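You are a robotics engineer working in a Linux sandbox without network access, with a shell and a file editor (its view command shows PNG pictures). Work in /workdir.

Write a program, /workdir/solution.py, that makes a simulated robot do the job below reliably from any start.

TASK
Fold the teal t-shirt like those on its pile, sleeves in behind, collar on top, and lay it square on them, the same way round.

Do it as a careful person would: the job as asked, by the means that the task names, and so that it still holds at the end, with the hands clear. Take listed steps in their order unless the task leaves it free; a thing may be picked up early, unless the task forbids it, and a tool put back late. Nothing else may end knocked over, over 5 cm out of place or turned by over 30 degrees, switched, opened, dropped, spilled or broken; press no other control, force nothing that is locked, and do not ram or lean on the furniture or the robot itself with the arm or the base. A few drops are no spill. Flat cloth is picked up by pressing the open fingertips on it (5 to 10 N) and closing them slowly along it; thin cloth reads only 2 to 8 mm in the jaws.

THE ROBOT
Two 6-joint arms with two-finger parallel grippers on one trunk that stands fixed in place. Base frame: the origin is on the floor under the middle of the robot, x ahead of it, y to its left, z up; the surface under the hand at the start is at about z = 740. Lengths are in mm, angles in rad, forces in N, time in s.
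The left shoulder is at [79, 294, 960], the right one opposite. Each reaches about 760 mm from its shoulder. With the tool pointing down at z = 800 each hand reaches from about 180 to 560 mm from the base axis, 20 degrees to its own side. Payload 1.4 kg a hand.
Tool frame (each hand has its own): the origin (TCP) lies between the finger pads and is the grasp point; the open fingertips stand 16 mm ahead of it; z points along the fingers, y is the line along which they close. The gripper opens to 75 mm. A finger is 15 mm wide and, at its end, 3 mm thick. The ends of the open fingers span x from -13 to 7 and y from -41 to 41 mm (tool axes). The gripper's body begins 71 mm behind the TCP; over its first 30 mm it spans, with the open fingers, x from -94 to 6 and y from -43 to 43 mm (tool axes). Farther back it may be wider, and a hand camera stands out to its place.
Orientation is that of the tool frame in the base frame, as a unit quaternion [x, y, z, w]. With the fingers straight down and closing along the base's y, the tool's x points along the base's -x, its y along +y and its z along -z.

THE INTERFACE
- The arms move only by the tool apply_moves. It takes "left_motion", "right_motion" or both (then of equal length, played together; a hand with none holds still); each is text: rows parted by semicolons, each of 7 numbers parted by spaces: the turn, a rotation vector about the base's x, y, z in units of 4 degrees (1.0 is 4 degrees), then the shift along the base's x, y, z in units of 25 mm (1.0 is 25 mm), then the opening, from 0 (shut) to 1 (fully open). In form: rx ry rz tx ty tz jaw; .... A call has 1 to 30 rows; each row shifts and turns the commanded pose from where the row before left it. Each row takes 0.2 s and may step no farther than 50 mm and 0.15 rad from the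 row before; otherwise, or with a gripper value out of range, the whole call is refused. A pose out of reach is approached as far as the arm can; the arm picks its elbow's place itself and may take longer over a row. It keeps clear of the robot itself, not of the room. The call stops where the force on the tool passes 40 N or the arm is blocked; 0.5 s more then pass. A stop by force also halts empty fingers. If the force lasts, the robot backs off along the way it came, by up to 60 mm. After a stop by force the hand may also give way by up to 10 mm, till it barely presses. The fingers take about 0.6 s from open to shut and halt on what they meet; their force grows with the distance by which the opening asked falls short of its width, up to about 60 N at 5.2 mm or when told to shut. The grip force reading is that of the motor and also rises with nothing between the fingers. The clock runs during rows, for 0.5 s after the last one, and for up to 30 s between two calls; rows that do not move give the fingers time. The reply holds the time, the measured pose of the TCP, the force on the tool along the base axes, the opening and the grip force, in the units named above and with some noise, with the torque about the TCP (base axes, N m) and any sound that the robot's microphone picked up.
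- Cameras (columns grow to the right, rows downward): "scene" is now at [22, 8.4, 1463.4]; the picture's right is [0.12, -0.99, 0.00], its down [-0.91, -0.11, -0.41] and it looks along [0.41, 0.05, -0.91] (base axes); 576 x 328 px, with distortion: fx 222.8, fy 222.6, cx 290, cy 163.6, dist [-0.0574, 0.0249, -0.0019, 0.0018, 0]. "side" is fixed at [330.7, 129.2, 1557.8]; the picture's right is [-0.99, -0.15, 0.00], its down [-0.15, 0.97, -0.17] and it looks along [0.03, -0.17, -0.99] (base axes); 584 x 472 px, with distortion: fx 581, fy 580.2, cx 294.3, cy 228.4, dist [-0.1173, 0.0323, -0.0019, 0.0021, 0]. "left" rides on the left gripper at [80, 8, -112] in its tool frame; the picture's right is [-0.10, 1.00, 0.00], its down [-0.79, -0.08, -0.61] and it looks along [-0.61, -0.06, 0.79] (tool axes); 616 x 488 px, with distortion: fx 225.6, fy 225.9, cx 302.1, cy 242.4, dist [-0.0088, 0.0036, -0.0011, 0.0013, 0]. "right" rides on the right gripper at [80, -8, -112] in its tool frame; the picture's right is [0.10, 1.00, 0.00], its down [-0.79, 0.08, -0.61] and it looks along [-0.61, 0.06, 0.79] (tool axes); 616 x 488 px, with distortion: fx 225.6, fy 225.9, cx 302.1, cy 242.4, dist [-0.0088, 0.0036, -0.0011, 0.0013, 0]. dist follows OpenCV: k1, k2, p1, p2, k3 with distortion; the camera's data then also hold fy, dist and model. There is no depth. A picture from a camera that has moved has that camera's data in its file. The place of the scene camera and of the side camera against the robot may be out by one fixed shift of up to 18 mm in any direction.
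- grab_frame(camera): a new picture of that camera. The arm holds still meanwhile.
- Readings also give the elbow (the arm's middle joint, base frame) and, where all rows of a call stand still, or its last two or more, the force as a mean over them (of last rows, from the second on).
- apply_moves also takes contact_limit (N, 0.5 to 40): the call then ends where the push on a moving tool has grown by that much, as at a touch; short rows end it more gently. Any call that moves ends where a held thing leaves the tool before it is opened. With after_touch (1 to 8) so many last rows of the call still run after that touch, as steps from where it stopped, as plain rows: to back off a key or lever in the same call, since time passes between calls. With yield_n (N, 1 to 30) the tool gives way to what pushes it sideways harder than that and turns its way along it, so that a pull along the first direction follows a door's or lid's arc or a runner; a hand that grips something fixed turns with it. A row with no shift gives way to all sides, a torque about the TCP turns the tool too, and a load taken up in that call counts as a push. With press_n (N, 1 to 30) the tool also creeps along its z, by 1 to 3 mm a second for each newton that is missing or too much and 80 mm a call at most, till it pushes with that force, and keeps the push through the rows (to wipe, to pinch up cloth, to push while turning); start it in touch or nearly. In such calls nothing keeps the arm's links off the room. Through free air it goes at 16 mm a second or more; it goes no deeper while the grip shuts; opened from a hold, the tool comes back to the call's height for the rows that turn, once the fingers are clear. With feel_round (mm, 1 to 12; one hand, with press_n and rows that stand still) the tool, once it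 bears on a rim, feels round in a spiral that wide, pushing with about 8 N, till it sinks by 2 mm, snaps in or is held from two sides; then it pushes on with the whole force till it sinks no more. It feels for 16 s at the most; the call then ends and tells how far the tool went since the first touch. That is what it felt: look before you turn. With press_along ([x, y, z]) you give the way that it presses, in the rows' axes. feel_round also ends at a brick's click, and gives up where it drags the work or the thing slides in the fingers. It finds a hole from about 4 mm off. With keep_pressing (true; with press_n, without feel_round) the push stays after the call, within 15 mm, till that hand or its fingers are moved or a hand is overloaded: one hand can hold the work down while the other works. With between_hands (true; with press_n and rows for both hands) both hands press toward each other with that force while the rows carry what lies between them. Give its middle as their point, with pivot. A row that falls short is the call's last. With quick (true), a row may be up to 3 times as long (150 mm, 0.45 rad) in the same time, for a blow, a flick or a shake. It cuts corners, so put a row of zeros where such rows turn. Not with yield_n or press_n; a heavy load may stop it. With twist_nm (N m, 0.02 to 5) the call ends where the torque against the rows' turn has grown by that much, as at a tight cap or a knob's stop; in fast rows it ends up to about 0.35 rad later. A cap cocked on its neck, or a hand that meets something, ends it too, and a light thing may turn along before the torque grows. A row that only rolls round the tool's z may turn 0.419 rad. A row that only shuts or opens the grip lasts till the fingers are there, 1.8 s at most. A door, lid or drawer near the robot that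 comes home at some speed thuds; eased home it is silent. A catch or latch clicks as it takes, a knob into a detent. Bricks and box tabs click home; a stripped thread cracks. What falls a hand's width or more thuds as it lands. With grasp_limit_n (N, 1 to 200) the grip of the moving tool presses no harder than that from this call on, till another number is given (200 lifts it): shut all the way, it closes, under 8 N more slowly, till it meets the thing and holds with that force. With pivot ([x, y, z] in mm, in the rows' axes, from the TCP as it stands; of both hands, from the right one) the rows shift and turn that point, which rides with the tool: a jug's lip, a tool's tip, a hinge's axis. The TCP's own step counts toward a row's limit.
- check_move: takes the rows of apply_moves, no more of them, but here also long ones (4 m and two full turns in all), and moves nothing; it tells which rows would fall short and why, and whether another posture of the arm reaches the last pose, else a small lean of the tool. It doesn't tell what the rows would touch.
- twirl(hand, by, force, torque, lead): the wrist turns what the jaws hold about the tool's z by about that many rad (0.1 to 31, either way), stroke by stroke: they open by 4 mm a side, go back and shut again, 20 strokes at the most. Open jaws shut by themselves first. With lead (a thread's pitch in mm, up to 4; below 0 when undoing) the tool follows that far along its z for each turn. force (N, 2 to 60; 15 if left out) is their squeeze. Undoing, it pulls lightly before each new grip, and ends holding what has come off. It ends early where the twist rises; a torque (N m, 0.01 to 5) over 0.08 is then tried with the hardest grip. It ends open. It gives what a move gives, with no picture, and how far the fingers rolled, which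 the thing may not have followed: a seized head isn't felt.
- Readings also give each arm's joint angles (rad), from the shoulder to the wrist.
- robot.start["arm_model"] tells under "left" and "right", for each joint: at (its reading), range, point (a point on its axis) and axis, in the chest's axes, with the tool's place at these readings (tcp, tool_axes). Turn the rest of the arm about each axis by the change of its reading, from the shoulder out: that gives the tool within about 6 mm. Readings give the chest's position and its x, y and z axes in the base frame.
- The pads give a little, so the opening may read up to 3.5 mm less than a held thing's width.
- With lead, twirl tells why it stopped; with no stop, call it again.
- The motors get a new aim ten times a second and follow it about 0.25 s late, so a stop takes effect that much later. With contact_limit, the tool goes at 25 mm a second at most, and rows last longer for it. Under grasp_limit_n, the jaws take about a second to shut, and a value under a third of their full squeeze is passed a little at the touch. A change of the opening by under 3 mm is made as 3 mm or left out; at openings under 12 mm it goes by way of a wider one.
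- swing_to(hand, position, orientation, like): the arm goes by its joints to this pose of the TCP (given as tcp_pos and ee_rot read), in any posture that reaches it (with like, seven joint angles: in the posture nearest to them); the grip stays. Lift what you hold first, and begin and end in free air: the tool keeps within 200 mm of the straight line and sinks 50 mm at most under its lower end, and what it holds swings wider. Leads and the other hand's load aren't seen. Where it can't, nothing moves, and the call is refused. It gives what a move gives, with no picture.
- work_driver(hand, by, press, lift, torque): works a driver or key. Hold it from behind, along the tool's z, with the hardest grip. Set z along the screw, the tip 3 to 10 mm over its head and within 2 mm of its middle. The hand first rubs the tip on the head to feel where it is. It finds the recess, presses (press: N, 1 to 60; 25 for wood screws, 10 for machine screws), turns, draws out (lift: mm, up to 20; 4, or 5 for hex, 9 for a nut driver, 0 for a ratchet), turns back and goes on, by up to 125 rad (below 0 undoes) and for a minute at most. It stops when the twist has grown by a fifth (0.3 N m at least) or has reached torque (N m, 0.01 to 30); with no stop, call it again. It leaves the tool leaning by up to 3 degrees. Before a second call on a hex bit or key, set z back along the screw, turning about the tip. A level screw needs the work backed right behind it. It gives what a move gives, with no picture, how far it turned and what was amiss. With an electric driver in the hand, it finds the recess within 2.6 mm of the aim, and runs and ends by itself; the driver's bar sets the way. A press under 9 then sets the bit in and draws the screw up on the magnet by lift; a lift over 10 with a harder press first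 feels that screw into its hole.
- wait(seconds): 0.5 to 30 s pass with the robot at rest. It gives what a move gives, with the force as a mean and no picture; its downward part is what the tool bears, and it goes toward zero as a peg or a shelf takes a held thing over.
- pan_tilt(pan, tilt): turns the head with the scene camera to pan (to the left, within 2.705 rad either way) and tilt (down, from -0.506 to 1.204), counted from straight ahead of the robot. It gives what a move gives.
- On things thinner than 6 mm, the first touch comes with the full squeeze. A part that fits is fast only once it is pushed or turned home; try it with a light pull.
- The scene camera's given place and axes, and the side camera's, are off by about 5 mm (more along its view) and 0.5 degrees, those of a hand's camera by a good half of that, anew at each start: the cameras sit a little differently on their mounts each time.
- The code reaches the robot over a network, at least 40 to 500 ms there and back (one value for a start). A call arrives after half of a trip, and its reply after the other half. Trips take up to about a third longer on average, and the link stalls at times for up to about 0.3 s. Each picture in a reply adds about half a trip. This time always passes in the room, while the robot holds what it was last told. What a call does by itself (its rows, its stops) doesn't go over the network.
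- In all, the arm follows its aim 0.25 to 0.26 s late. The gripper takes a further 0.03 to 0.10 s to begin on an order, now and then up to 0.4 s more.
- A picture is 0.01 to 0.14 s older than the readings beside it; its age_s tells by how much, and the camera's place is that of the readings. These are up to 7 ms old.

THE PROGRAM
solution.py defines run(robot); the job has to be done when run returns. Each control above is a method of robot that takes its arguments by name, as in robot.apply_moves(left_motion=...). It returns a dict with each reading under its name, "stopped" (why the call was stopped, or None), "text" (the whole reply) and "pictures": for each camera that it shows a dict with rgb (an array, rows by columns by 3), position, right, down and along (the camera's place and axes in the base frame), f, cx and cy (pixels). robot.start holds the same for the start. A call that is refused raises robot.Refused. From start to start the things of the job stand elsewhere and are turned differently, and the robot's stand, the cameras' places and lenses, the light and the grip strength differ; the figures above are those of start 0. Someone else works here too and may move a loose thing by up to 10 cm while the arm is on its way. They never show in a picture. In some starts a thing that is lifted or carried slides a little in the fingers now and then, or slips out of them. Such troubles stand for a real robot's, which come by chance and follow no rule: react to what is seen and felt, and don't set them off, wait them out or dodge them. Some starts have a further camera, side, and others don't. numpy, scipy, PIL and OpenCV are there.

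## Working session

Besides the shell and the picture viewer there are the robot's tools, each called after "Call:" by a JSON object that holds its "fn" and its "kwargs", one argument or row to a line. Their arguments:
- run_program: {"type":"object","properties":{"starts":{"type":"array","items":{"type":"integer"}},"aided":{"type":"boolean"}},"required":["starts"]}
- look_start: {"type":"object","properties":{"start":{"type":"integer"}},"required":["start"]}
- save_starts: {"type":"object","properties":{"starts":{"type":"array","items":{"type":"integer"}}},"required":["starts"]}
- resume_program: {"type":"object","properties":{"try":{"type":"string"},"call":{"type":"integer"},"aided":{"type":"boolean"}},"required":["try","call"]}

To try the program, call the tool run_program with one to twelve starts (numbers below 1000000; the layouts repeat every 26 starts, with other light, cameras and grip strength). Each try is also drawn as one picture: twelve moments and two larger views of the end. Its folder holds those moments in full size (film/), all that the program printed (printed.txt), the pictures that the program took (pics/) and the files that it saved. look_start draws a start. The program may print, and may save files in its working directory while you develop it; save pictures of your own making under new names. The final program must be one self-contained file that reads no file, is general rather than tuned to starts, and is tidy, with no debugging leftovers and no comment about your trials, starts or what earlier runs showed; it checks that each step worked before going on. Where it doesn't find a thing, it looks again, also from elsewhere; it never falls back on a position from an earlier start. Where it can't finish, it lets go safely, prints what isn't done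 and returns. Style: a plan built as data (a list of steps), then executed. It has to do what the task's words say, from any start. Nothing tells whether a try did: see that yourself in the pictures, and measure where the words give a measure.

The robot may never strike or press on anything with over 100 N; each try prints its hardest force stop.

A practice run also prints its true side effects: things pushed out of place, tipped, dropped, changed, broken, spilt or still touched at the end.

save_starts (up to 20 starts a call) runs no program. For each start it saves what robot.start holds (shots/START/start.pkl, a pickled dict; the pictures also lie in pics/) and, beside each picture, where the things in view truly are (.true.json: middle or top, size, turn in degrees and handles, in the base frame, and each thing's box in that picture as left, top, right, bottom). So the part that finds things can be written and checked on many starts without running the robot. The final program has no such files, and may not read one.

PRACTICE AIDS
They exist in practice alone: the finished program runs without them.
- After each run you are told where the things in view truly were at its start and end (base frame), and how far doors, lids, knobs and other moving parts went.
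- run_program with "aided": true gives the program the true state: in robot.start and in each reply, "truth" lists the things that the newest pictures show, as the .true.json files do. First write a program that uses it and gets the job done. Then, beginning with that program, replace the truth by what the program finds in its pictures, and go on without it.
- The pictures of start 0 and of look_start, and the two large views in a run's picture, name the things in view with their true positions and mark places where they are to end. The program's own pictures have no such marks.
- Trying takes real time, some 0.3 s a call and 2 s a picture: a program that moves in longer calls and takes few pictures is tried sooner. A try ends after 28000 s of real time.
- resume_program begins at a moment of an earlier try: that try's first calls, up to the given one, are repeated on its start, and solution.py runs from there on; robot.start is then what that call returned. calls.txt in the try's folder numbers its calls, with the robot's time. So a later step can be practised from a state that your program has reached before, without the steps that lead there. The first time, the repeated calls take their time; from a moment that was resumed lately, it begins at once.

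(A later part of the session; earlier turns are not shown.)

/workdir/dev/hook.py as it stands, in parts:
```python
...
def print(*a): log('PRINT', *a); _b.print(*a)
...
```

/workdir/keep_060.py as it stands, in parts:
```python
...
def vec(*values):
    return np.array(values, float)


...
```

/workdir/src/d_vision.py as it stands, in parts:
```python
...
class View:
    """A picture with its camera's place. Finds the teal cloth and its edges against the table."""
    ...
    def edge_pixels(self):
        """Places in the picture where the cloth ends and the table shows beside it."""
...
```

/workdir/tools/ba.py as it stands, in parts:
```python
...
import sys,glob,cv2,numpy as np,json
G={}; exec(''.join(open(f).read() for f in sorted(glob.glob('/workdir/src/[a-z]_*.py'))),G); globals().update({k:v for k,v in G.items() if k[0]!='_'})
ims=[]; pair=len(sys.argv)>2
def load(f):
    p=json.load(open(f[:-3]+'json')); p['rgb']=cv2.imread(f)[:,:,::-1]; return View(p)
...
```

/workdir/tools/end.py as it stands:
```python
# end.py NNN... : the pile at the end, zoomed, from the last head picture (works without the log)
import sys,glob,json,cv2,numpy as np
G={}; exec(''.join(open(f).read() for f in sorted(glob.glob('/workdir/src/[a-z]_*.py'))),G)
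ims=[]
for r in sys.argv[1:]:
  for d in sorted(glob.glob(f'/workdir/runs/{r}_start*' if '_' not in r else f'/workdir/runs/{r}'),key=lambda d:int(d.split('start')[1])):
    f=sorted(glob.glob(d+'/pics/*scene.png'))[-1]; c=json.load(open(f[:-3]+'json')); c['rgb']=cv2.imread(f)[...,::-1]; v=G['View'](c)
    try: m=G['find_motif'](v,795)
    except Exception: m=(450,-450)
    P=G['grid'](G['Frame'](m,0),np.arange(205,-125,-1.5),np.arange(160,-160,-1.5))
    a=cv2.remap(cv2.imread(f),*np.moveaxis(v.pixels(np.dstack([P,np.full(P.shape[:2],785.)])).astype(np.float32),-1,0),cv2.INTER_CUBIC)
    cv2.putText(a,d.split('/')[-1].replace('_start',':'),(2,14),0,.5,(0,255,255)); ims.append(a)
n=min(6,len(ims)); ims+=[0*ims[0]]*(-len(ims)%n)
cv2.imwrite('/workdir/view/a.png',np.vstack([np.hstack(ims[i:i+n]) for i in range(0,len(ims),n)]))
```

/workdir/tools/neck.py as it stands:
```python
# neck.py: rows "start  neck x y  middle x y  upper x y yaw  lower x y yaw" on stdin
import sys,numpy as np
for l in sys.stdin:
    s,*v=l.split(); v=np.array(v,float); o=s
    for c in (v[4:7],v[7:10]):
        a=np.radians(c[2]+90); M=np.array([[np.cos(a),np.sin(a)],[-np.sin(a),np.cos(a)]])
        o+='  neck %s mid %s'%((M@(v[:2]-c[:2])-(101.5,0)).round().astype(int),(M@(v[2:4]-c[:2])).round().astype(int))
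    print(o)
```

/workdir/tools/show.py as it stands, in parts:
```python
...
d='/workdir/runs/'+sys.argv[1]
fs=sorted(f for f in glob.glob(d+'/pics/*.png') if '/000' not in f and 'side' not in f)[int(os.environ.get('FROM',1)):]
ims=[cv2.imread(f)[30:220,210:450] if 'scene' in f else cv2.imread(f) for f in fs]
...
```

View /workdir/view/a.png

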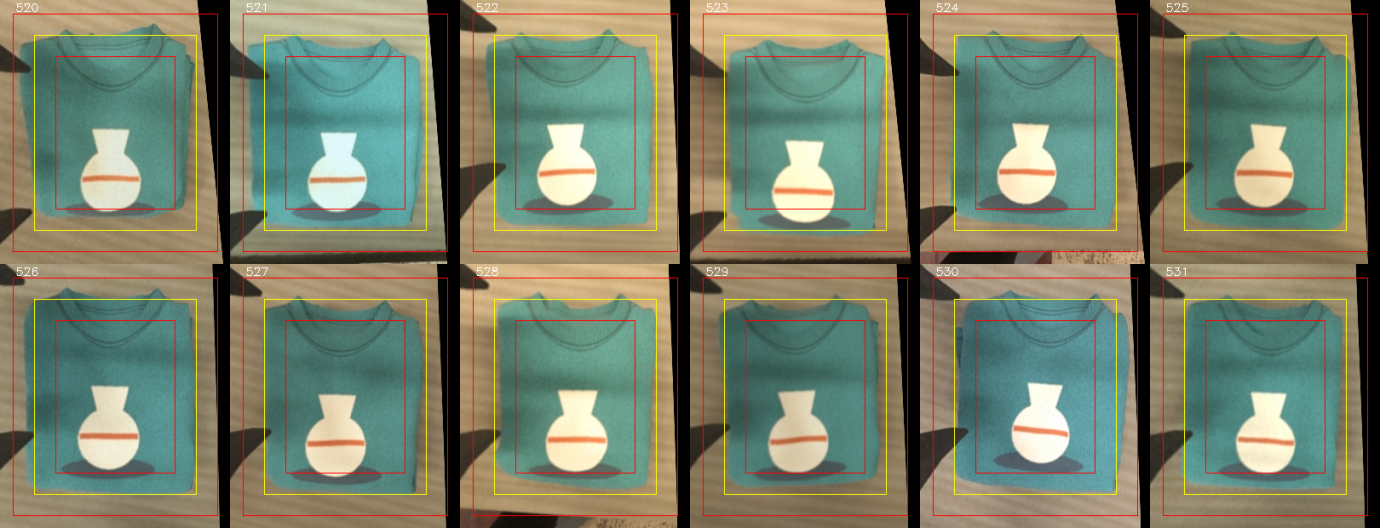

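Call:
{"fn": "run_program", "kwargs": {
  "starts": [532,533,534,535,536,537,538,539,540,541,542,543]
}}

```text
start 532: the program ran to its end; ended at 323 s after 176 calls; force stops 0; side effects: none; picture: runs/061_start532/film.png
truly, at the start (base frame, mm): teal t-shirt middle [452.0, -47.0, 742.0], its own corners (two of the hem, then the upper outer ends) [[229.0, -225.0, 742.0], [212.0, 108.0, 742.0], [554.0, 211.0, 743.0], [580.0, -293.0, 743.0]], the middle of its top edge [655.0, -36.0, 742.0], 100% lying open; folded teal t-shirt middle [463.0, -567.0, 771.0], turned -108.0 degrees; folded teal t-shirt middle [473.0, -566.0, 750.0], turned -111.0 degrees
truly, at the end (base frame, mm): teal t-shirt middle [454.0, -567.0, 795.0], its own corners (two of the hem, then the upper outer ends) [[549.0, -531.0, 788.0], [502.0, -631.0, 800.0], [517.0, -538.0, 799.0], [494.0, -615.0, 800.0]], the middle of its top edge [571.0, -594.0, 783.0], 29% lying open; folded teal t-shirt middle [463.0, -568.0, 771.0], turned -102.0 degrees; folded teal t-shirt middle [469.0, -575.0, 750.0], turned -104.0 degrees

start 533: the program ran to its end; ended at 467 s after 240 calls; force stops 0; side effects: none; picture: runs/061_start533/film.png
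truly, at the start (base frame, mm): teal t-shirt middle [536.0, -44.0, 742.0], its own corners (two of the hem, then the upper outer ends) [[347.0, -257.0, 742.0], [273.0, 67.0, 742.0], [592.0, 228.0, 743.0], [704.0, -264.0, 743.0]], the middle of its top edge [734.0, 1.0, 742.0], 100% lying open; folded teal t-shirt middle [518.0, -539.0, 771.0], turned -85.0 degrees; folded teal t-shirt middle [530.0, -531.0, 750.0], turned -87.0 degrees
truly, at the end (base frame, mm): teal t-shirt middle [503.0, -535.0, 794.0], its own corners (two of the hem, then the upper outer ends) [[615.0, -497.0, 783.0], [607.0, -561.0, 796.0], [547.0, -497.0, 795.0], [533.0, -596.0, 792.0]], the middle of its top edge [610.0, -529.0, 792.0], 26% lying open; folded teal t-shirt middle [510.0, -535.0, 771.0], turned -87.0 degrees; folded teal t-shirt middle [519.0, -535.0, 750.0], turned -90.0 degrees
fold the left side in: the cloth has slipped from the fingers

start 534: the program ran to its end; ended at 336 s after 176 calls; force stops 0; side effects: none; picture: runs/061_start534/film.png
truly, at the start (base frame, mm): teal t-shirt middle [449.0, -36.0, 742.0], its own corners (two of the hem, then the upper outer ends) [[194.0, -164.0, 742.0], [246.0, 165.0, 742.0], [602.0, 195.0, 743.0], [523.0, -303.0, 743.0]], the middle of its top edge [649.0, -68.0, 742.0], 100% lying open; folded teal t-shirt middle [397.0, -492.0, 771.0], turned -67.0 degrees; folded teal t-shirt middle [405.0, -485.0, 750.0], turned -69.0 degrees
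truly, at the end (base frame, mm): teal t-shirt middle [382.0, -490.0, 795.0], its own corners (two of the hem, then the upper outer ends) [[455.0, -439.0, 795.0], [463.0, -538.0, 789.0], [410.0, -433.0, 805.0], [441.0, -527.0, 799.0]], the middle of its top edge [492.0, -452.0, 783.0], 29% lying open; folded teal t-shirt middle [394.0, -496.0, 771.0], turned -78.0 degrees; folded teal t-shirt middle [402.0, -487.0, 750.0], turned -79.0 degrees
turn the right hem corner in: the cloth has slipped from the fingers

start 535: the program ran to its end; ended at 359 s after 196 calls; force stops 0; side effects: none; picture: runs/061_start535/film.png
truly, at the start (base frame, mm): teal t-shirt middle [437.0, 110.0, 742.0], its own corners (two of the hem, then the upper outer ends) [[255.0, -110.0, 742.0], [171.0, 212.0, 742.0], [484.0, 383.0, 743.0], [612.0, -105.0, 743.0]], the middle of its top edge [633.0, 161.0, 742.0], 100% lying open
truly, at the end (base frame, mm): teal t-shirt middle [411.0, -409.0, 792.0], its own corners (two of the hem, then the upper outer ends) [[506.0, -367.0, 787.0], [471.0, -478.0, 796.0], [397.0, -433.0, 803.0], [442.0, -470.0, 790.0]], the middle of its top edge [538.0, -430.0, 783.0], 32% lying open; folded teal t-shirt middle [422.0, -418.0, 771.0], turned -101.0 degrees; folded teal t-shirt middle [433.0, -420.0, 750.0], turned -104.0 degrees
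fold the left side in: the cloth has slipped from the fingers

start 536: the program ran to its end; ended at 345 s after 165 calls; force stops 0; side effects: none; picture: runs/061_start536/film.png
truly, at the start (base frame, mm): teal t-shirt middle [532.0, -125.0, 742.0], its own corners (two of the hem, then the upper outer ends) [[338.0, -334.0, 742.0], [272.0, -8.0, 742.0], [594.0, 145.0, 743.0], [695.0, -349.0, 743.0]], the middle of its top edge [731.0, -84.0, 742.0], 100% lying open; folded teal t-shirt middle [391.0, -522.0, 771.0], turned -90.0 degrees; folded teal t-shirt middle [401.0, -519.0, 750.0], turned -92.0 degrees
truly, at the end (base frame, mm): teal t-shirt middle [387.0, -520.0, 797.0], its own corners (two of the hem, then the upper outer ends) [[448.0, -515.0, 795.0], [427.0, -538.0, 793.0], [444.0, -498.0, 803.0], [430.0, -574.0, 801.0]], the middle of its top edge [504.0, -542.0, 783.0], 29% lying open; folded teal t-shirt middle [397.0, -519.0, 771.0], turned -96.0 degrees; folded teal t-shirt middle [404.0, -527.0, 750.0], turned -97.0 degrees

start 537: the program ran to its end; ended at 348 s after 168 calls; force stops 0; side effects: none; picture: runs/061_start537/film.png
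truly, at the start (base frame, mm): teal t-shirt middle [463.0, 31.0, 742.0], its own corners (two of the hem, then the upper outer ends) [[287.0, -193.0, 742.0], [194.0, 126.0, 742.0], [503.0, 305.0, 743.0], [643.0, -180.0, 743.0]], the middle of its top edge [658.0, 87.0, 742.0], 100% lying open; folded teal t-shirt middle [381.0, -488.0, 771.0], turned -105.0 degrees; folded teal t-shirt middle [390.0, -487.0, 750.0], turned -108.0 degrees
truly, at the end (base frame, mm): teal t-shirt middle [368.0, -487.0, 795.0], its own corners (two of the hem, then the upper outer ends) [[464.0, -462.0, 788.0], [402.0, -522.0, 795.0], [426.0, -473.0, 794.0], [383.0, -551.0, 806.0]], the middle of its top edge [475.0, -537.0, 783.0], 30% lying open; folded teal t-shirt middle [378.0, -494.0, 771.0], turned -109.0 degrees; folded teal t-shirt middle [385.0, -495.0, 750.0], turned -110.0 degrees

start 538: the program ran to its end; ended at 397 s after 192 calls; force stops 0; side effects: none; picture: runs/061_start538/film.png
truly, at the start (base frame, mm): teal t-shirt middle [497.0, -110.0, 742.0], its own corners (two of the hem, then the upper outer ends) [[228.0, -205.0, 742.0], [321.0, 114.0, 742.0], [677.0, 101.0, 743.0], [537.0, -384.0, 743.0]], the middle of its top edge [692.0, -166.0, 742.0], 100% lying open; folded teal t-shirt middle [440.0, -581.0, 771.0], turned -73.0 degrees; folded teal t-shirt middle [450.0, -569.0, 750.0], turned -76.0 degrees
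truly, at the end (base frame, mm): teal t-shirt middle [452.0, -588.0, 795.0], its own corners (two of the hem, then the upper outer ends) [[534.0, -533.0, 787.0], [500.0, -639.0, 800.0], [508.0, -541.0, 794.0], [503.0, -622.0, 796.0]], the middle of its top edge [572.0, -579.0, 771.0], 30% lying open; folded teal t-shirt middle [451.0, -583.0, 771.0], turned -90.0 degrees; folded teal t-shirt middle [459.0, -585.0, 750.0], turned -91.0 degrees

start 539: the program ran to its end; ended at 332 s after 165 calls; force stops 0; side effects: none; picture: runs/061_start539/film.png
truly, at the start (base frame, mm): teal t-shirt middle [482.0, 102.0, 742.0], its own corners (two of the hem, then the upper outer ends) [[334.0, -143.0, 742.0], [203.0, 163.0, 742.0], [488.0, 379.0, 743.0], [687.0, -85.0, 743.0]], the middle of its top edge [668.0, 181.0, 742.0], 100% lying open; folded teal t-shirt middle [403.0, -380.0, 771.0], turned -74.0 degrees; folded teal t-shirt middle [413.0, -368.0, 750.0], turned -77.0 degrees
truly, at the end (base frame, mm): teal t-shirt middle [395.0, -389.0, 794.0], its own corners (two of the hem, then the upper outer ends) [[490.0, -332.0, 784.0], [481.0, -425.0, 797.0], [421.0, -331.0, 804.0], [446.0, -420.0, 801.0]], the middle of its top edge [509.0, -369.0, 783.0], 28% lying open; folded teal t-shirt middle [416.0, -379.0, 771.0], turned -79.0 degrees; folded teal t-shirt middle [424.0, -372.0, 750.0], turned -79.0 degrees

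start 540: the program ran to its end; ended at 460 s after 224 calls; force stops 0; side effects: none; picture: runs/061_start540/film.png
truly, at the start (base frame, mm): teal t-shirt middle [591.0, 49.0, 742.0], its own corners (two of the hem, then the upper outer ends) [[317.0, -33.0, 742.0], [426.0, 282.0, 742.0], [782.0, 250.0, 743.0], [617.0, -227.0, 743.0]], the middle of its top edge [782.0, -17.0, 742.0], 100% lying open
truly, at the end (base frame, mm): teal t-shirt middle [569.0, -423.0, 794.0], its own corners (two of the hem, then the upper outer ends) [[664.0, -324.0, 786.0], [611.0, -490.0, 802.0], [633.0, -388.0, 798.0], [602.0, -471.0, 801.0]], the middle of its top edge [687.0, -459.0, 777.0], 31% lying open

start 541: the program ran to its end; ended at 455 s after 224 calls; force stops 0; side effects: none; picture: runs/061_start541/film.png
truly, at the start (base frame, mm): teal t-shirt middle [506.0, 104.0, 742.0], its own corners (two of the hem, then the upper outer ends) [[248.0, -17.0, 742.0], [309.0, 310.0, 742.0], [665.0, 331.0, 743.0], [572.0, -165.0, 743.0]], the middle of its top edge [705.0, 67.0, 742.0], 100% lying open; folded teal t-shirt middle [397.0, -353.0, 771.0], turned -111.0 degrees; folded teal t-shirt middle [406.0, -350.0, 750.0], turned -113.0 degrees
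truly, at the end (base frame, mm): teal t-shirt middle [376.0, -332.0, 793.0], its own corners (two of the hem, then the upper outer ends) [[463.0, -330.0, 790.0], [428.0, -388.0, 789.0], [438.0, -327.0, 793.0], [389.0, -400.0, 798.0]], the middle of its top edge [482.0, -397.0, 783.0], 30% lying open; folded teal t-shirt middle [385.0, -339.0, 771.0], turned -120.0 degrees; folded teal t-shirt middle [391.0, -340.0, 750.0], turned -121.0 degrees
lay the shirt on the pile: the pile is not in plain view
lay the shirt on the pile: the pile is not in plain view
slide the pile back: the pile is not in plain view
slide the pile back: the pile is not in plain view
slide the pile back: the pile is not in plain view
slide the pile back: the pile is not in plain view

start 542: the program ran to its end; ended at 371 s after 179 calls; force stops 0; side effects: none; picture: runs/061_start542/film.png
truly, at the start (base frame, mm): teal t-shirt middle [450.0, 110.0, 742.0], its own corners (two of the hem, then the upper outer ends) [[271.0, -112.0, 742.0], [182.0, 209.0, 742.0], [493.0, 384.0, 743.0], [628.0, -103.0, 743.0]], the middle of its top edge [645.0, 164.0, 742.0], 100% lying open; folded teal t-shirt middle [460.0, -399.0, 771.0], turned -85.0 degrees
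truly, at the end (base frame, mm): teal t-shirt middle [451.0, -399.0, 795.0], its own corners (two of the hem, then the upper outer ends) [[549.0, -355.0, 788.0], [534.0, -444.0, 788.0], [484.0, -352.0, 805.0], [499.0, -431.0, 787.0]], the middle of its top edge [559.0, -397.0, 788.0], 27% lying open; folded teal t-shirt middle [459.0, -404.0, 771.0], turned -93.0 degrees; folded teal t-shirt middle [472.0, -403.0, 750.0], turned -92.0 degrees

start 543: the program ran to its end; ended at 430 s after 195 calls; force stops 0; side effects: none; picture: runs/061_start543/film.png
truly, at the start (base frame, mm): teal t-shirt middle [508.0, -28.0, 742.0], its own corners (two of the hem, then the upper outer ends) [[231.0, -98.0, 742.0], [353.0, 212.0, 742.0], [707.0, 165.0, 743.0], [522.0, -305.0, 743.0]], the middle of its top edge [696.0, -102.0, 742.0], 100% lying open
truly, at the end (base frame, mm): teal t-shirt middle [510.0, -466.0, 795.0], its own corners (two of the hem, then the upper outer ends) [[574.0, -419.0, 790.0], [562.0, -493.0, 793.0], [540.0, -402.0, 805.0], [569.0, -502.0, 800.0]], the middle of its top edge [627.0, -427.0, 783.0], 29% lying open; folded teal t-shirt middle [523.0, -467.0, 771.0], turned -74.0 degrees; folded teal t-shirt middle [532.0, -461.0, 750.0], turned -77.0 degrees
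```

```bash
cd /workdir && python3 tools/neck.py <<'E'
532 571 -594 454 -567 463 -568 -102 469 -575 -104
533 610 -529 503 -535 510 -535 -87 519 -535 -90
534 492 -452 382 -490 394 -496 -78 402 -487 -79
535 538 -430 411 -409 422 -418 -101 433 -420 -104
536 504 -542 387 -520 397 -519 -96 404 -527 -97
537 475 -537 368 -487 378 -494 -109 385 -495 -110
538 572 -579 452 -588 451 -583 -90 459 -585 -91
539 509 -369 395 -389 416 -379 -79 424 -372 -79
541 482 -397 376 -332 385 -339 -120 391 -340 -121
542 559 -397 451 -399 459 -404 -93 472 -403 -92
543 627 -427 510 -466 523 -467 -74 532 -461 -77
E
python3 tools/ba.py 061; cp view/a.png view/b.png; python3 tools/end.py 061
```

```text
532  neck [10 -3] mid [-9 -1]  neck [2 6] mid [-16   4]
533  neck [-1  1] mid [-7  0]  neck [-10   6] mid [-16   0]
534  neck [ 4 23] mid [-10   8]  neck [-6 17] mid [-20   1]
535  neck [15 10] mid [-13   7]  neck [ 3 16] mid [-24   5]
536  neck [  7 -12] mid [-10  -2]  neck [ 0 -3] mid [-18   5]
537  neck [ 4 -9] mid [-12   3]  neck [-3 -9] mid [-19   2]
538  neck [20  4] mid [ 1 -5]  neck [11  8] mid [-7 -3]
539  neck [-8 -8] mid [-23  -6]  neck [-17 -13] mid [-32 -11]
541  neck [12 -2] mid [-11   2]  neck [ 6 -2] mid [-17  -1]
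542  neck [-2 12] mid [-8  5]  neck [-15   9] mid [-21   3]
543  neck [ 9 10] mid [-12   5]  neck [-1 12] mid [-23   0]
532 2 neck [15. -1.] motif [13. -1.]
533 2 neck [2. 4.] motif [1. 5.]
534 2 neck [12. 17.] motif [ 8. 17.]
535 2 neck [18.  9.] motif [17. 18.]
536 2 neck [ 17. -16.] motif [17. -3.]
537 2 neck [ 14. -10.] motif [11.  2.]
538 3 neck [22.  5.] motif [24. -3.]
539 2 neck [ -3. -11.] motif [-4. -7.]
540 2 neck [ 19. -16.] motif [20. -8.]
541 2 neck [19. -5.] motif [17. -2.]
542 3 neck [-6.  6.] motif [-6.  6.]
543 2 neck [14.  7.] motif [14.  6.]
```

View /workdir/view/b.png

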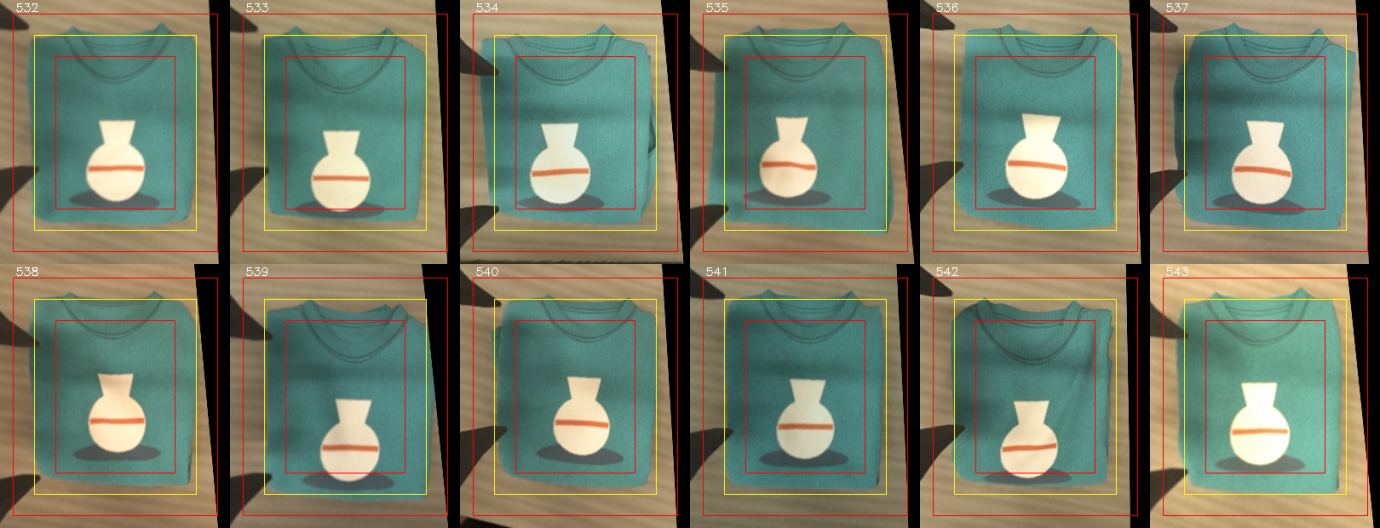

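View /workdir/view/a.png

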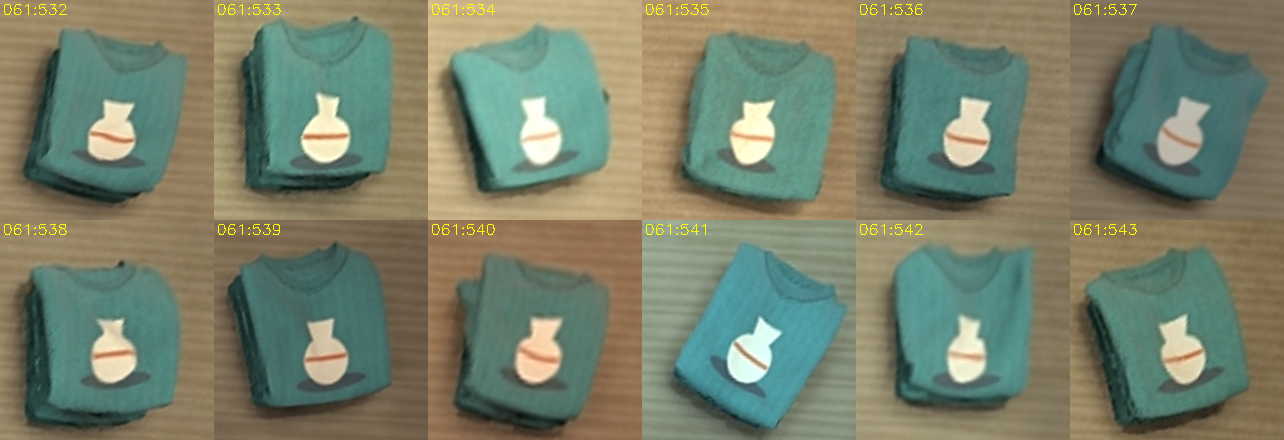

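```bash
cd /workdir && cat runs/061_start541/printed.txt | head -3; cat src/d_vision.py
```

```text
lay the shirt on the pile: the pile is not in plain view
lay the shirt on the pile: the pile is not in plain view
slide the pile back: the pile is not in plain view

# ---------------------------------------------------------------- seeing

class View:
    """A picture with its camera's place. Finds the teal cloth and its edges against the table."""

    def __init__(self, picture):
        self.rgb = np.asarray(picture["rgb"], np.float32)
        self.position = vec(*picture["position"])
        self.axes = np.array([picture[k] for k in ("right", "down", "along")], float).T
        fx, fy = picture["f"], picture.get("fy", picture["f"])
        self.lens = np.array([[fx, 0, picture["cx"]], [0, fy, picture["cy"]], [0, 0, 1]])
        self.dist = vec(*picture.get("dist", np.zeros(5)))
        red, green, blue = cv2.split(cv2.GaussianBlur(self.rgb, (0, 0), 0.7))
        self.light = (red + green + blue) / 3
        tealness, warmth = (green - red) / (green + red + 20), (red - blue) / (red + blue + 20)
        cloth = (tealness > 0.08) & (blue > 0.7 * green) & (blue < 1.25 * green)
        cloth = cv2.morphologyEx(cloth.astype(np.uint8), cv2.MORPH_OPEN, np.ones((3, 3))) > 0
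        beside = (cv2.dilate(cloth.astype(np.uint8), np.ones((19, 19))) > 0) & (tealness < 0.02) & (warmth > 0.05)
        if cloth.sum() < 50 or beside.sum() < 50:
            self.teal = np.full(red.shape, -1, np.float32)
            self.wood = self.garment = self.motif = np.zeros(red.shape, bool)
            return
        high, low = np.median(tealness[cloth]), np.median(tealness[beside])
        self.teal = (2 * tealness - high - low) / (high - low)       # +1 on the cloth, -1 on the table
        self.teal[cv2.dilate(cloth.astype(np.uint8), np.ones((5, 5))) == 0] = -1
        self.wood = (warmth > 0.45 * np.median(warmth[beside])) & (self.light > 0.45 * np.median(self.light[beside]))
        self.motif = filled(self.teal > 0, cv2.convexHull) & (self.teal < 0) & (blue > 1.25 * np.median(blue[beside]))
        self.garment = filled((self.teal > 0) | self.motif)
        self.wood &= ~self.garment

    def edge_pixels(self):
        """Places in the picture where the cloth ends and the table shows beside it."""
        fine = cv2.resize(self.teal, None, fx=3, fy=3, interpolation=cv2.INTER_LINEAR)
        found = [np.zeros((0, 2))]
        for contour in cv2.findContours((fine > 0).astype(np.uint8), cv2.RETR_EXTERNAL, cv2.CHAIN_APPROX_NONE)[0]:
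            if cv2.contourArea(contour) < 2500:
                continue
            line = (contour[:, 0] + 0.5) / 3 - 0.5
            along = np.roll(line, -5, 0) - np.roll(line, 5, 0)
            outward = np.c_[-along[:, 1], along[:, 0]] / np.maximum(np.linalg.norm(along, axis=1), 1e-6)[:, None]
            column, row = np.round(line + 3.5 * outward).astype(int).T
            inside = (column > 0) & (row > 0) & (column < self.teal.shape[1] - 1) & (row < self.teal.shape[0] - 1)
            inside[inside] = self.wood[row[inside], column[inside]]
            found.append((line + outward / 6)[inside][::2])
        return np.vstack(found)

    def rays(self, pixels):
        """Directions of pixels in the camera's axes."""
        if not len(pixels):
            return np.zeros((0, 3))
        flat = cv2.undistortPoints(np.asarray(pixels, float)[:, None], self.lens, self.dist)[:, 0]
        return np.c_[flat, np.ones(len(flat))]

    def pixels(self, points):
        x, y, z = np.moveaxis((points - self.position) @ self.axes, -1, 0)
        x, y = x / np.maximum(z, 1), y / np.maximum(z, 1)
        r = np.minimum(x * x + y * y, 4)
        k1, k2, p1, p2, k3 = self.dist
        scale = 1 + r * (k1 + r * (k2 + r * k3))
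        return np.stack([self.lens[0, 2] + self.lens[0, 0] * (x * scale + 2 * p1 * x * y + p2 * (r + 2 * x * x)),
                         self.lens[1, 2] + self.lens[1, 1] * (y * scale + 2 * p2 * x * y + p1 * (r + 2 * y * y))], -1)

    def edges(self, z=CLOTH):
        """The cloth's edge points, taken to lie at height z."""
        return meet_level(self.position, self.rays(self.edge_pixels()) @ self.axes.T, z)[0]

    def sample(self, image, xy, z, outside=0.0):
        """An image's values at an array of points at height z."""
        where = self.pixels(np.concatenate([xy, np.full(xy.shape[:-1] + (1,), z)], -1)).astype(np.float32)
        return cv2.remap(np.asarray(image, np.float32), where[..., 0], where[..., 1], cv2.INTER_LINEAR,
                         borderMode=cv2.BORDER_CONSTANT, borderValue=outside)


def filled(mask, shape=lambda contour: contour):
    """A mask with each of its patches filled out to its outline, or to a shape made from that."""
    result = np.zeros(mask.shape, np.uint8)
    for contour in cv2.findContours(mask.astype(np.uint8), cv2.RETR_EXTERNAL, cv2.CHAIN_APPROX_SIMPLE)[0]:
        cv2.fillPoly(result, [shape(contour)], 1)
    return result > 0


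def meet_level(origin, directions, z):
    """Where rays meet the level z, and how long they are there."""
    depth = (z - origin[2]) / np.minimum(directions[:, 2], -0.05)
    return origin[:2] + directions[:, :2] * depth[:, None], depth * np.linalg.norm(directions, axis=1)


def find_motif(view, z):
    """The middle of the largest patch of bright print on the cloth, taken to lie at height z."""
    places = grid(Frame((0, 0), 0), np.arange(150, 950, 2.0), np.arange(-850, 500, 2.0))
    patches = (view.sample(view.motif, places, z) > 0.5).astype(np.uint8)
    _, labels = cv2.connectedComponents(cv2.morphologyEx(patches, cv2.MORPH_CLOSE, np.ones((7, 7))))
    sizes = np.bincount(labels.ravel())[1:]
    if not len(sizes) or sizes.max() < 250:
        raise Trouble("no pile of folded shirts is in view")
    return places[labels == np.argmax(sizes) + 1].mean(0)


def find_neck(view, frame, z):
    """The u and v of the neck of a shirt that lies face up, from the dark seam of its collar; None if unseen."""
    us, vs, centre = np.arange(100, 300.0), np.arange(-150, 151.0), (62, 70)
    places = grid(frame, us, vs)
    shade = view.sample(np.log(view.rgb[..., 1] + 5), places, z)
    lines = np.clip(cv2.GaussianBlur(shade, (0, 0), 5) - cv2.GaussianBlur(shade, (0, 0), 1.5), -0.05, 0.05)
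    lines *= cv2.erode((view.sample(view.teal, places, z) > 0.3).astype(np.uint8), np.ones((9, 9)))
    seam = np.zeros((71, 141), np.float32)
    cv2.polylines(seam, [np.round(COLLAR_SEAM + centre)[:, ::-1].astype(np.int32)], False, 1, 2)
    _, score, _, (j, i) = cv2.minMaxLoc(cv2.matchTemplate(lines, seam / seam.sum(), cv2.TM_CCORR))
    return vec(us[i + centre[0]], vs[j + centre[1]]) if score > 0.02 else None


def grid(frame, us, vs):
    return frame.to_world(np.stack(np.meshgrid(us, vs, indexing="ij"), -1))


def search(view, outline, z, ignore=None, yaws=range(-180, 180, 6)):
    """The frame in which an outline is best filled with cloth and free of it around, and how well (up to 1)."""
    cell, world = 5.0, Frame((0, 0), 0)
    xs, ys = np.arange(-150, 1250, cell), np.arange(-1150, 1000, cell)
    places = grid(world, xs, ys)
    seen = view.sample(np.where(view.garment, 1, np.where(view.wood, -1, 0)), places, z)
    if ignore is not None:
        seen[ignore(places)] = 0
    centre = (outline.corners.min(0) + outline.corners.max(0)) / 2
    radius = int(np.max(np.linalg.norm(outline.corners - centre, axis=1)) / cell) + 7
    best = (-np.inf, None)
    for yaw in yaws:
        shape = np.zeros((2 * radius + 1,) * 2, np.uint8)
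        corners = Frame((0, 0), yaw).to_world(outline.corners - centre) / cell + radius
        cv2.fillPoly(shape, [np.round(corners[:, ::-1]).astype(np.int32)], 1)
        kernel = 2.0 * shape - cv2.dilate(shape, np.ones((11, 11)))
        _, score, _, (j, i) = cv2.minMaxLoc(cv2.matchTemplate(seen, kernel.astype(np.float32), cv2.TM_CCORR))
        score /= np.abs(kernel).sum()
        if score > best[0]:
            best = (score, Frame(Frame(places[i + radius, j + radius], yaw).xy(*-centre), yaw))
    return best[1], best[0]


def robust_fit(residuals, start, scales):
    """Least squares that heeds outliers less and less."""
    for scale in scales:
        result = least_squares(residuals, start, loss="cauchy", f_scale=scale, max_nfev=12)
        start = result.x
    return result


def fit_frame(points, outline, guess, scales, elastic=False):
    """The frame in which an outline runs through the points. An elastic one may be wider or narrower at either end."""
    def residuals(x):
        local = Frame(x[:2], x[2]).to_local(points)
        local[:, 1] /= 1 + elastic * (x[3] + x[4] * local[:, 0] / LENGTH) / 100
        return np.r_[outline.distance(local), 0.2 * x[3:]]

    x = robust_fit(residuals, vec(*guess.origin, guess.yaw, 0, 0), scales).x
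    return Frame(x[:2], x[2])


def thinned(rows, count):
    return rows[np.linspace(0, len(rows) - 1, min(count, len(rows))).astype(int)]


def fit_pile(view, guess, motif, top, tie):
    """The frames of the pile's upper and lower shirt, from their joint outline and the middle of the print.

    `tie` is the weight given to their lying alike."""
    rays = view.rays(view.edge_pixels()) @ view.axes.T
    upper, lower = (meet_level(view.position, rays, z)[0] for z in (top - 8, TABLE + 9))
    near = np.minimum(FOLDED.distance(guess.to_local(upper)), FOLDED.distance(guess.to_local(lower))) < 30
    if near.sum() < 80:
        raise Trouble("the pile is not in plain view")
    upper, lower = thinned(upper[near], 200), thinned(lower[near], 200)

    def residuals(x):
        above, below = around(x[:2], x[2]), around(x[3:5], x[5])
        gaps = np.minimum(FOLDED.distance(above.to_local(upper)), FOLDED.distance(below.to_local(lower)))
        return np.r_[gaps, np.full(40, above.to_local(motif)[1]), np.tile((x[:3] - x[3:]) * (1, 1, 3) * tie / 4, 16)]

    x = robust_fit(residuals, np.tile([*middle(guess), guess.yaw], 2), (12, 3)).x
    return around(x[:2], x[2]), around(x[3:5], x[5])


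def camera_over_shirt(view, shirt, prior):
    """The camera's place and axes in the shirt's frame, from its outline, with their covariance; None if unsure."""
    rays = view.rays(view.edge_pixels())
    points, depth = meet_level(view.position, rays @ view.axes.T, CLOTH)
    near = np.abs(SHIRT.distance(shirt.to_local(points))) < 25 + depth * prior[1] / 25
    rays = thinned(rays[near & (depth < 1200)], 220)
    if len(rays) < 60:
        return None
    back = turn(-shirt.yaw * UP)
    position, axes = back @ (view.position - at(shirt.origin, 0)), back @ view.axes

    def residuals(x):
        points, depth = meet_level(position + x[:3], rays @ (turn(x[3:]) @ axes).T, CLOTH)
        return np.r_[SHIRT.distance(points) * view.lens[0, 0] / depth, x[:3] / prior[0], x[3:] / prior[1]]

    result = robust_fit(residuals, np.zeros(6), (15, 4, 0.7))
    if np.mean(np.abs(result.fun[:-6]) < 0.8) < 0.6:
        return None
    return position + result.x[:3], turn(result.x[3:]) @ axes, 2 * np.linalg.inv(result.jac.T @ result.jac)


# ---------------------------------------------------------------- calibration

ARM_PRIOR = vec(0.9, 2, 2.5, 3, 1.6, 3, 0.5, 0.4, 3, 2, 3, 0.3, 0.3, 0.3)
ARM_USUAL = vec(0, -1, 1, -1.5, 0, 0, 0.4, 0.2, 0, 0, 0, 0, 0, 0)
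HEAD_PRIOR = vec(11, 11, 11, 0.5, 0.5, 0.5)


def hand_camera(hand, read, view, model):
    """The true place and axes of a hand's camera, given the pose that the motors read."""
    q = inverse(hand, *read)[0]
    tip, axes, _ = forward(hand, q + joint_error(q, model))
    return (tip + axes @ (read[1].T @ (view.position - read[0]) + model[8:11]),
            axes @ turn(model[11:14]) @ read[1].T @ view.axes)


def calibrate(head_view, shirt, sights):
    """Fits the errors of both arms and of the head's camera to views of the flat shirt.

    A sight is (hand, pose as read, view, result of camera_over_shirt)."""
    head = camera_over_shirt(head_view, shirt, (12, 0.6))
    if head is None:
        raise Trouble("the shirt's outline is not that of a t-shirt lying flat")

    def whitener(seen, noise):
        return np.linalg.inv(np.linalg.cholesky(seen[2] + np.diag(np.repeat(noise, 3) ** 2)))

    def misfit(position, axes, frame, seen):
        back = turn(-frame[2] * UP)
        return np.r_[back @ (position - at(frame, 0)) - seen[0],
                     Rot.from_matrix(back @ axes @ seen[1].T).as_rotvec(degrees=True)]

    head_weight, weights = whitener(head, (0.2, 0.02)), [whitener(s[3], (1.8, 0.3)) for s in sights]

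    def residuals(x):
        models = {"left": x[9:23], "right": x[23:37]}
        parts = [head_weight @ misfit(head_view.position + x[3:6], turn(x[6:9]) @ head_view.axes, x[:3], head)]
        parts += [weight @ misfit(*hand_camera(hand, read, view, models[hand]), x[:3], seen)
                  for (hand, read, view, seen), weight in zip(sights, weights)]
        return np.concatenate(parts + [x[3:9] / HEAD_PRIOR] + [(m - ARM_USUAL) / ARM_PRIOR for m in models.values()])

    x = least_squares(residuals, np.r_[shirt.origin, shirt.yaw, np.zeros(6), ARM_USUAL, ARM_USUAL],
                      loss="soft_l1", f_scale=2, x_scale="jac", max_nfev=12).x
    return {"left": x[9:23], "right": x[23:37]}, x[3:9], Frame(x[:2], x[2])
```

```bash
cd /workdir && cat > dev/x19.py <<'E'
import sys,glob,json,cv2,numpy as np
exec(''.join(open(f).read() for f in sorted(glob.glob('/workdir/src/[a-z]_*.py'))))
fs=sorted(glob.glob('/workdir/runs/061_start541/pics/*scene.png'))
print([f[-13:-10] for f in fs[-40:]])
ims=[]
for f in [fs[k] for k in map(int,sys.argv[1:])]:
    c=json.load(open(f[:-3]+'json')); c['rgb']=cv2.imread(f)[...,::-1]; v=View(c); im=cv2.imread(f)
    o=im.copy(); o[v.wood]=(o[v.wood]*0.5+np.array([0,100,127])).astype(np.uint8); o[v.garment]=(255,100,0); o[v.motif]=(255,255,255)
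    for p in v.edge_pixels(): o[int(p[1]+.5),int(p[0]+.5)]=(0,0,255)
    ims.append(np.vstack([im[40:260,130:480],o[40:260,130:480]])); print(f[-13:],len(v.edge_pixels()))
cv2.imwrite('/workdir/view/a.png',np.hstack(ims))
E
python3 dev/x19.py -34 -20 -8 -1; grep -n pan_tilt runs/061_start541/calls.txt | tr '\n' ' '
```

```text
['124', '125', '127', '138', '139', '141', '153', '154', '156', '165', '166', '168', '170', '172', '175', '177', '179', '181', '184', '190', '202', '206', '208', '210', '212', '215', '217', '219', '221', '224', '226', '228', '230', '233', '235', '237', '239', '242', '244', '252']
153_scene.png 269
202_scene.png 0
230_scene.png 0
252_scene.png 120
2:2 5.3 s pan_tilt 141:141 297.9 s pan_tilt 143:143 300.6 s pan_tilt 145:145 303.0 s pan_tilt 148:148 306.6 s pan_tilt 150:150 309.1 s pan_tilt 152:152 311.8 s pan_tilt 154:154 314.3 s pan_tilt 157:157 317.7 s pan_tilt 179:179 384.1 s pan_tilt 181:181 386.7 s pan_tilt 183:183 389.2 s pan_tilt 186:186 392.7 s pan_tilt 188:188 395.1 s pan_tilt 190:190 397.8 s pan_tilt 192:192 400.3 s pan_tilt 195:195 403.8 s pan_tilt 197:197 406.3 s pan_tilt 199:199 409.0 s pan_tilt 201:201 411.5 s pan_tilt 204:204 414.9 s pan_tilt 206:206 417.4 s pan_tilt 208:208 420.1 s pan_tilt 210:210 422.6 s pan_tilt 213:213 426.1 s pan_tilt 
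```

View /workdir/view/a.png

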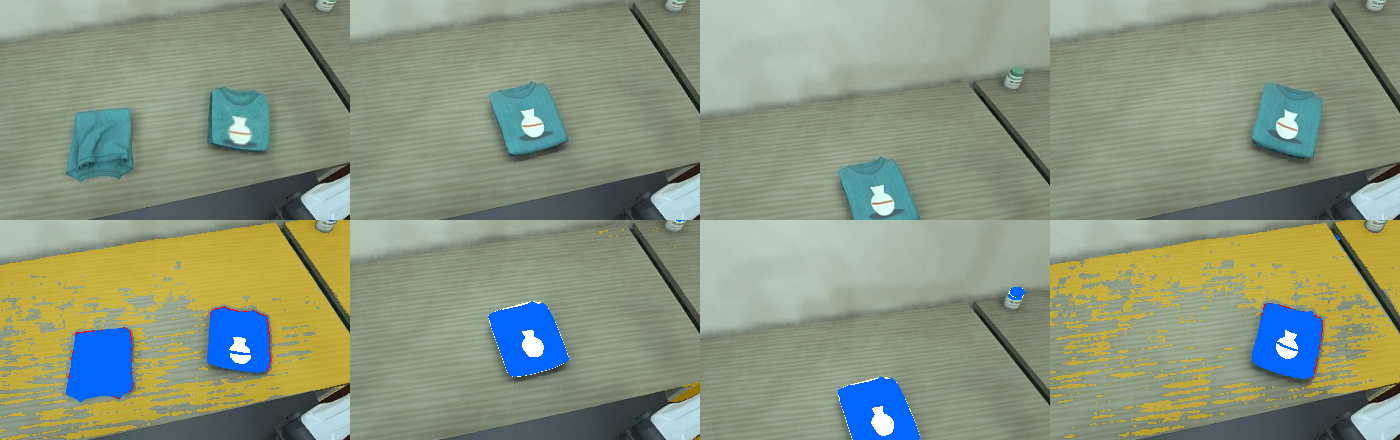

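```bash
cd /workdir && cat > dev/x20.py <<'E'
import glob,cv2,numpy as np
np.set_printoptions(precision=2,suppress=True,linewidth=200)
seen=set(); D={'scene':[],'left':[],'right':[]}
for d in sorted(glob.glob('/workdir/runs/0[3-6]*_start*')):
    s=d.split('start')[1]
    if s in seen: continue
    ok=False
    for cam in D:
        fs=sorted(glob.glob(d+f'/pics/*_{cam}.png'))
        if len(fs)<4: continue
        ok=True; rgb=cv2.GaussianBlur(cv2.imread(fs[1 if cam=='scene' else 2])[...,::-1].astype(np.float32),(0,0),0.7); r,g,b=cv2.split(rgb)
        c=((g-r)/(g+r+20)>0.08)&(b>0.7*g)&(b<1.25*g); c=cv2.morphologyEx(c.astype(np.uint8),cv2.MORPH_OPEN,np.ones((3,3)))
        if c.sum()<500: continue
        ring=(cv2.dilate(c,np.ones((19,19)))>0)&(cv2.dilate(c,np.ones((7,7)))==0)
        C,W=np.median(rgb[c>0],0),np.median(rgb[ring],0)
        D[cam].append([int(s),C[0]/C[1],C[2]/C[1],W[0]/W[1],W[2]/W[1],C[1],W[1]])
    if ok: seen.add(s)
for cam,R in D.items():
    R=np.array(R); print(cam,len(R),'cols cloth r/g b/g, ring r/g b/g, greens'); print(' med',np.median(R,0)[1:],'\n min',R.min(0)[1:],'\n max',R.max(0)[1:])
    print(' ring/cloth',np.percentile(R[:,3]/R[:,1],[0,5,50,95,100]),np.percentile(R[:,4]/R[:,2],[0,5,50,95,100]))
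    k=np.argsort(R[:,3]/R[:,4]); print(R[k[:3]],R[k[-1:]])
E
python3 dev/x20.py
```

```text
scene 134 cols cloth r/g b/g, ring r/g b/g, greens
 med [  0.64   0.92   1.15   0.76 152.   147.8 ] 
 min [  0.51   0.88   0.92   0.71 108.4  108.21] 
 max [  0.71   1.04   1.28   0.85 237.23 229.05]
 ring/cloth [1.64 1.75 1.8  1.85 1.87] [0.81 0.81 0.82 0.84 0.84]
[[541.     0.51   1.04   0.92   0.85 158.15 150.85]
 [411.     0.58   0.97   1.04   0.81 160.63 156.24]
 [263.     0.58   0.99   1.06   0.81 152.39 140.07]] [[540.     0.71   0.89   1.28   0.73 125.49 120.75]]
left 129 cols cloth r/g b/g, ring r/g b/g, greens
 med [  0.68   0.92   1.15   0.76 150.81 135.46] 
 min [  0.6    0.87   1.05   0.71 103.34 101.88] 
 max [  0.76   1.01   1.23   0.84 233.38 199.12]
 ring/cloth [1.56 1.58 1.68 1.81 1.87] [0.81 0.81 0.82 0.83 0.84]
[[281.     0.62   1.01   1.09   0.84 144.51 136.36]
 [ 18.     0.66   0.97   1.05   0.79 137.07 128.47]
 [537.     0.64   0.99   1.1    0.82 162.48 151.53]] [[420.     0.76   0.88   1.23   0.72 150.81 133.52]]
right 129 cols cloth r/g b/g, ring r/g b/g, greens
 med [  0.67   0.92   1.15   0.76 143.8  133.8 ] 
 min [  0.58   0.86   1.01   0.72 107.62 100.79] 
 max [  0.78   1.03   1.24   0.86 206.38 191.08]
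 ring/cloth [1.54 1.57 1.7  1.83 1.85] [0.81 0.82 0.83 0.84 0.89]
[[521.     0.61   0.99   1.01   0.81 175.78 148.58]
 [156.     0.64   1.01   1.09   0.84 136.07 115.02]
 [263.     0.58   0.98   1.07   0.82 127.93 113.19]] [[420.     0.75   0.9    1.24   0.74 143.99 127.99]]
```

```bash
cd /workdir && python3 - <<'E'
p='src/d_vision.py'; s=open(p).read()
s=s.replace('''# ---------------------------------------------------------------- seeing

class View:''','''# ---------------------------------------------------------------- seeing

TEAL = vec(0.66, 1, 0.92)       # the cloth's red, green and blue in a picture without a colour cast


def balanced(rgb):
    """A picture without its colour cast, which is told from the cloth in it."""
    red, green, blue = cv2.split(rgb)
    tealness = (green - red) / (green + red + 20) * ((blue > 0.7 * green) & (blue < 1.3 * green))
    cloth = rgb[tealness > max(0.05, 0.6 * np.percentile(tealness, 99.5))]
    if len(cloth) < 1000:
        return rgb
    colour = np.median(cloth, 0)
    return rgb * (TEAL * colour[1] / np.maximum(colour, 1)).astype(np.float32)


class View:''')
s=s.replace("red, green, blue = cv2.split(cv2.GaussianBlur(self.rgb, (0, 0), 0.7))","red, green, blue = cv2.split(balanced(cv2.GaussianBlur(self.rgb, (0, 0), 0.7)))")
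open(p,'w').write(s)
E
cat > dev/x21.py <<'E'
import sys,glob,json,cv2,numpy as np
from multiprocessing import Pool
from scipy.spatial import cKDTree
O={};N={}; exec(open('/workdir/keep_060.py').read(),O); exec(''.join(open(f).read() for f in sorted(glob.glob('/workdir/src/[a-z]_*.py'))),N)
def one(f):
    c=json.load(open(f[:-3]+'json')); c['rgb']=cv2.imread(f)[...,::-1]; a,b=O['View'](c),N['View'](c); p,q=a.edge_pixels(),b.edge_pixels()
    d=np.median(cKDTree(p).query(q)[0]) if len(p) and len(q) else np.nan
    far=(cKDTree(p).query(q)[0]>3).sum() if len(p) and len(q) else 0
    return len(p),len(q),d,far,a.garment.sum(),b.garment.sum(),(a.garment^b.garment).sum(),a.motif.sum(),b.motif.sum()
fs=[f for d in sorted(glob.glob('/workdir/runs/06[01]_*')+glob.glob('/workdir/runs/057_*')) for k,f in enumerate(sorted(glob.glob(d+'/pics/*.png'))) if 'side' not in f and '/000_' not in f and k%3==0]
R=np.array(Pool(4).map(one,fs),float); np.set_printoptions(precision=2,suppress=True,linewidth=200)
print(len(R),'edge ratio',np.percentile((R[:,1]+1)/(R[:,0]+1),[0,1,5,50,95,99]),'shift',np.nanpercentile(R[:,2],[50,95,100]),'xor',np.percentile(R[:,6]/(R[:,4]+100),[50,95,99,100]))
bad=[(f,r) for f,r in zip(fs,R) if '541' not in f and (r[1]<0.9*r[0] or r[3]>0.1*r[0]+10 or r[6]>0.06*r[4])]
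print(len(bad))
for f,r in bad[:25]: print(f[14:],r)
print([int(r[1]) for f,r in zip(fs,R) if '541' in f and 'scene' in f])
E
nproc; time python3 dev/x21.py
```

```text
2
652 edge ratio [ 0.57  0.87  0.95  1.    1.29 12.32] shift [  0.     0.33 313.24] xor [0.   0.08 0.17 0.96]
61
057_start410/pics/213_scene.png [ 232.  182.    1.   71. 1327. 2698. 1371.    2.   61.]
057_start411/pics/012_left.png [ 1450.    1649.       0.33   200.   67055.   67003.     166.      47.     101.  ]
057_start411/pics/045_scene.png [  634.     928.       0.33   289.   15800.   15109.     691.     712.     708.  ]
057_start411/pics/077_left.png [ 1314.    1192.       0.33   179.   45868.   47643.    3245.     980.    3395.  ]
057_start411/pics/140_scene.png [ 347.    515.      0.34  167.   5847.   5641.    206.    122.    117.  ]
057_start412/pics/017_right.png [  641.     740.       0.32    78.   31256.   30580.    1488.    1336.     381.  ]
057_start412/pics/083_scene.png [  591.     704.       0.33   126.   12077.   11638.     445.     511.     492.  ]
057_start415/pics/183_scene.png [ 135.    217.      0.33   86.   1193.   1100.     93.      9.     10.  ]
057_start416/pics/216_scene.png [ 127.    183.      0.33   38.   1531.   1507.     24.    166.    163.  ]
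057_start416/pics/237_scene.png [ 196.    112.      0.33    0.   1110.   1188.     78.      6.      0.  ]
057_start417/pics/098_scene.png [ 172.    259.      0.33   83.   2837.   2690.    147.     10.     10.  ]
057_start417/pics/112_scene.png [ 388.  388.    0.    0. 3850. 3601.  269.  268.  269.]
057_start419/pics/012_left.png [  902.   751.     0.     0. 16726. 16745.    25.   155.   144.]
057_start420/pics/012_left.png [ 1044.     899.       0.33    11.   23661.   24074.     433.     147.     260.  ]
060_start520/pics/216_scene.png [ 256.    240.      0.33    0.   1654.   1805.    165.     36.     36.  ]
060_start521/pics/106_scene.png [ 284.  383.    0.   89. 3544. 3490.   54.   10.   11.]
060_start525/pics/023_left.png [  278.     667.      17.15   412.   69810.   63207.    6603.    5378.       0.  ]
060_start526/pics/024_left.png [  1085.     1198.        0.33    193.   104117.    98795.     5332.     4332.      172.  ]
060_start528/pics/062_scene.png [ 707.    812.      0.33  102.   9133.   9617.    484.    305.    305.  ]
060_start528/pics/096_scene.png [ 455.    501.      0.33  104.   3626.   4055.    489.     60.     27.  ]
060_start528/pics/110_scene.png [ 444.    488.      0.32   66.   4066.   4606.    540.    302.    301.  ]
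060_start528/pics/125_scene.png [ 492.    600.      0.33  103.   5107.   5574.    467.    306.    304.  ]
060_start528/pics/176_scene.png [ 245.    309.      0.34   65.   2684.   3147.    463.    307.    302.  ]
060_start529/pics/095_scene.png [ 319.    550.      0.46  218.   4430.   4286.    326.     13.    122.  ]
060_start529/pics/184_scene.png [ 157.    212.      0.33   52.   2665.   2583.    120.    295.    320.  ]
[1049, 1013, 991, 983, 673, 902, 815, 620, 684, 669, 679, 759, 671, 326, 293, 323, 327, 358, 297, 322]
real	0m15.762s
user	0m27.500s
sys	0m2.829s
```

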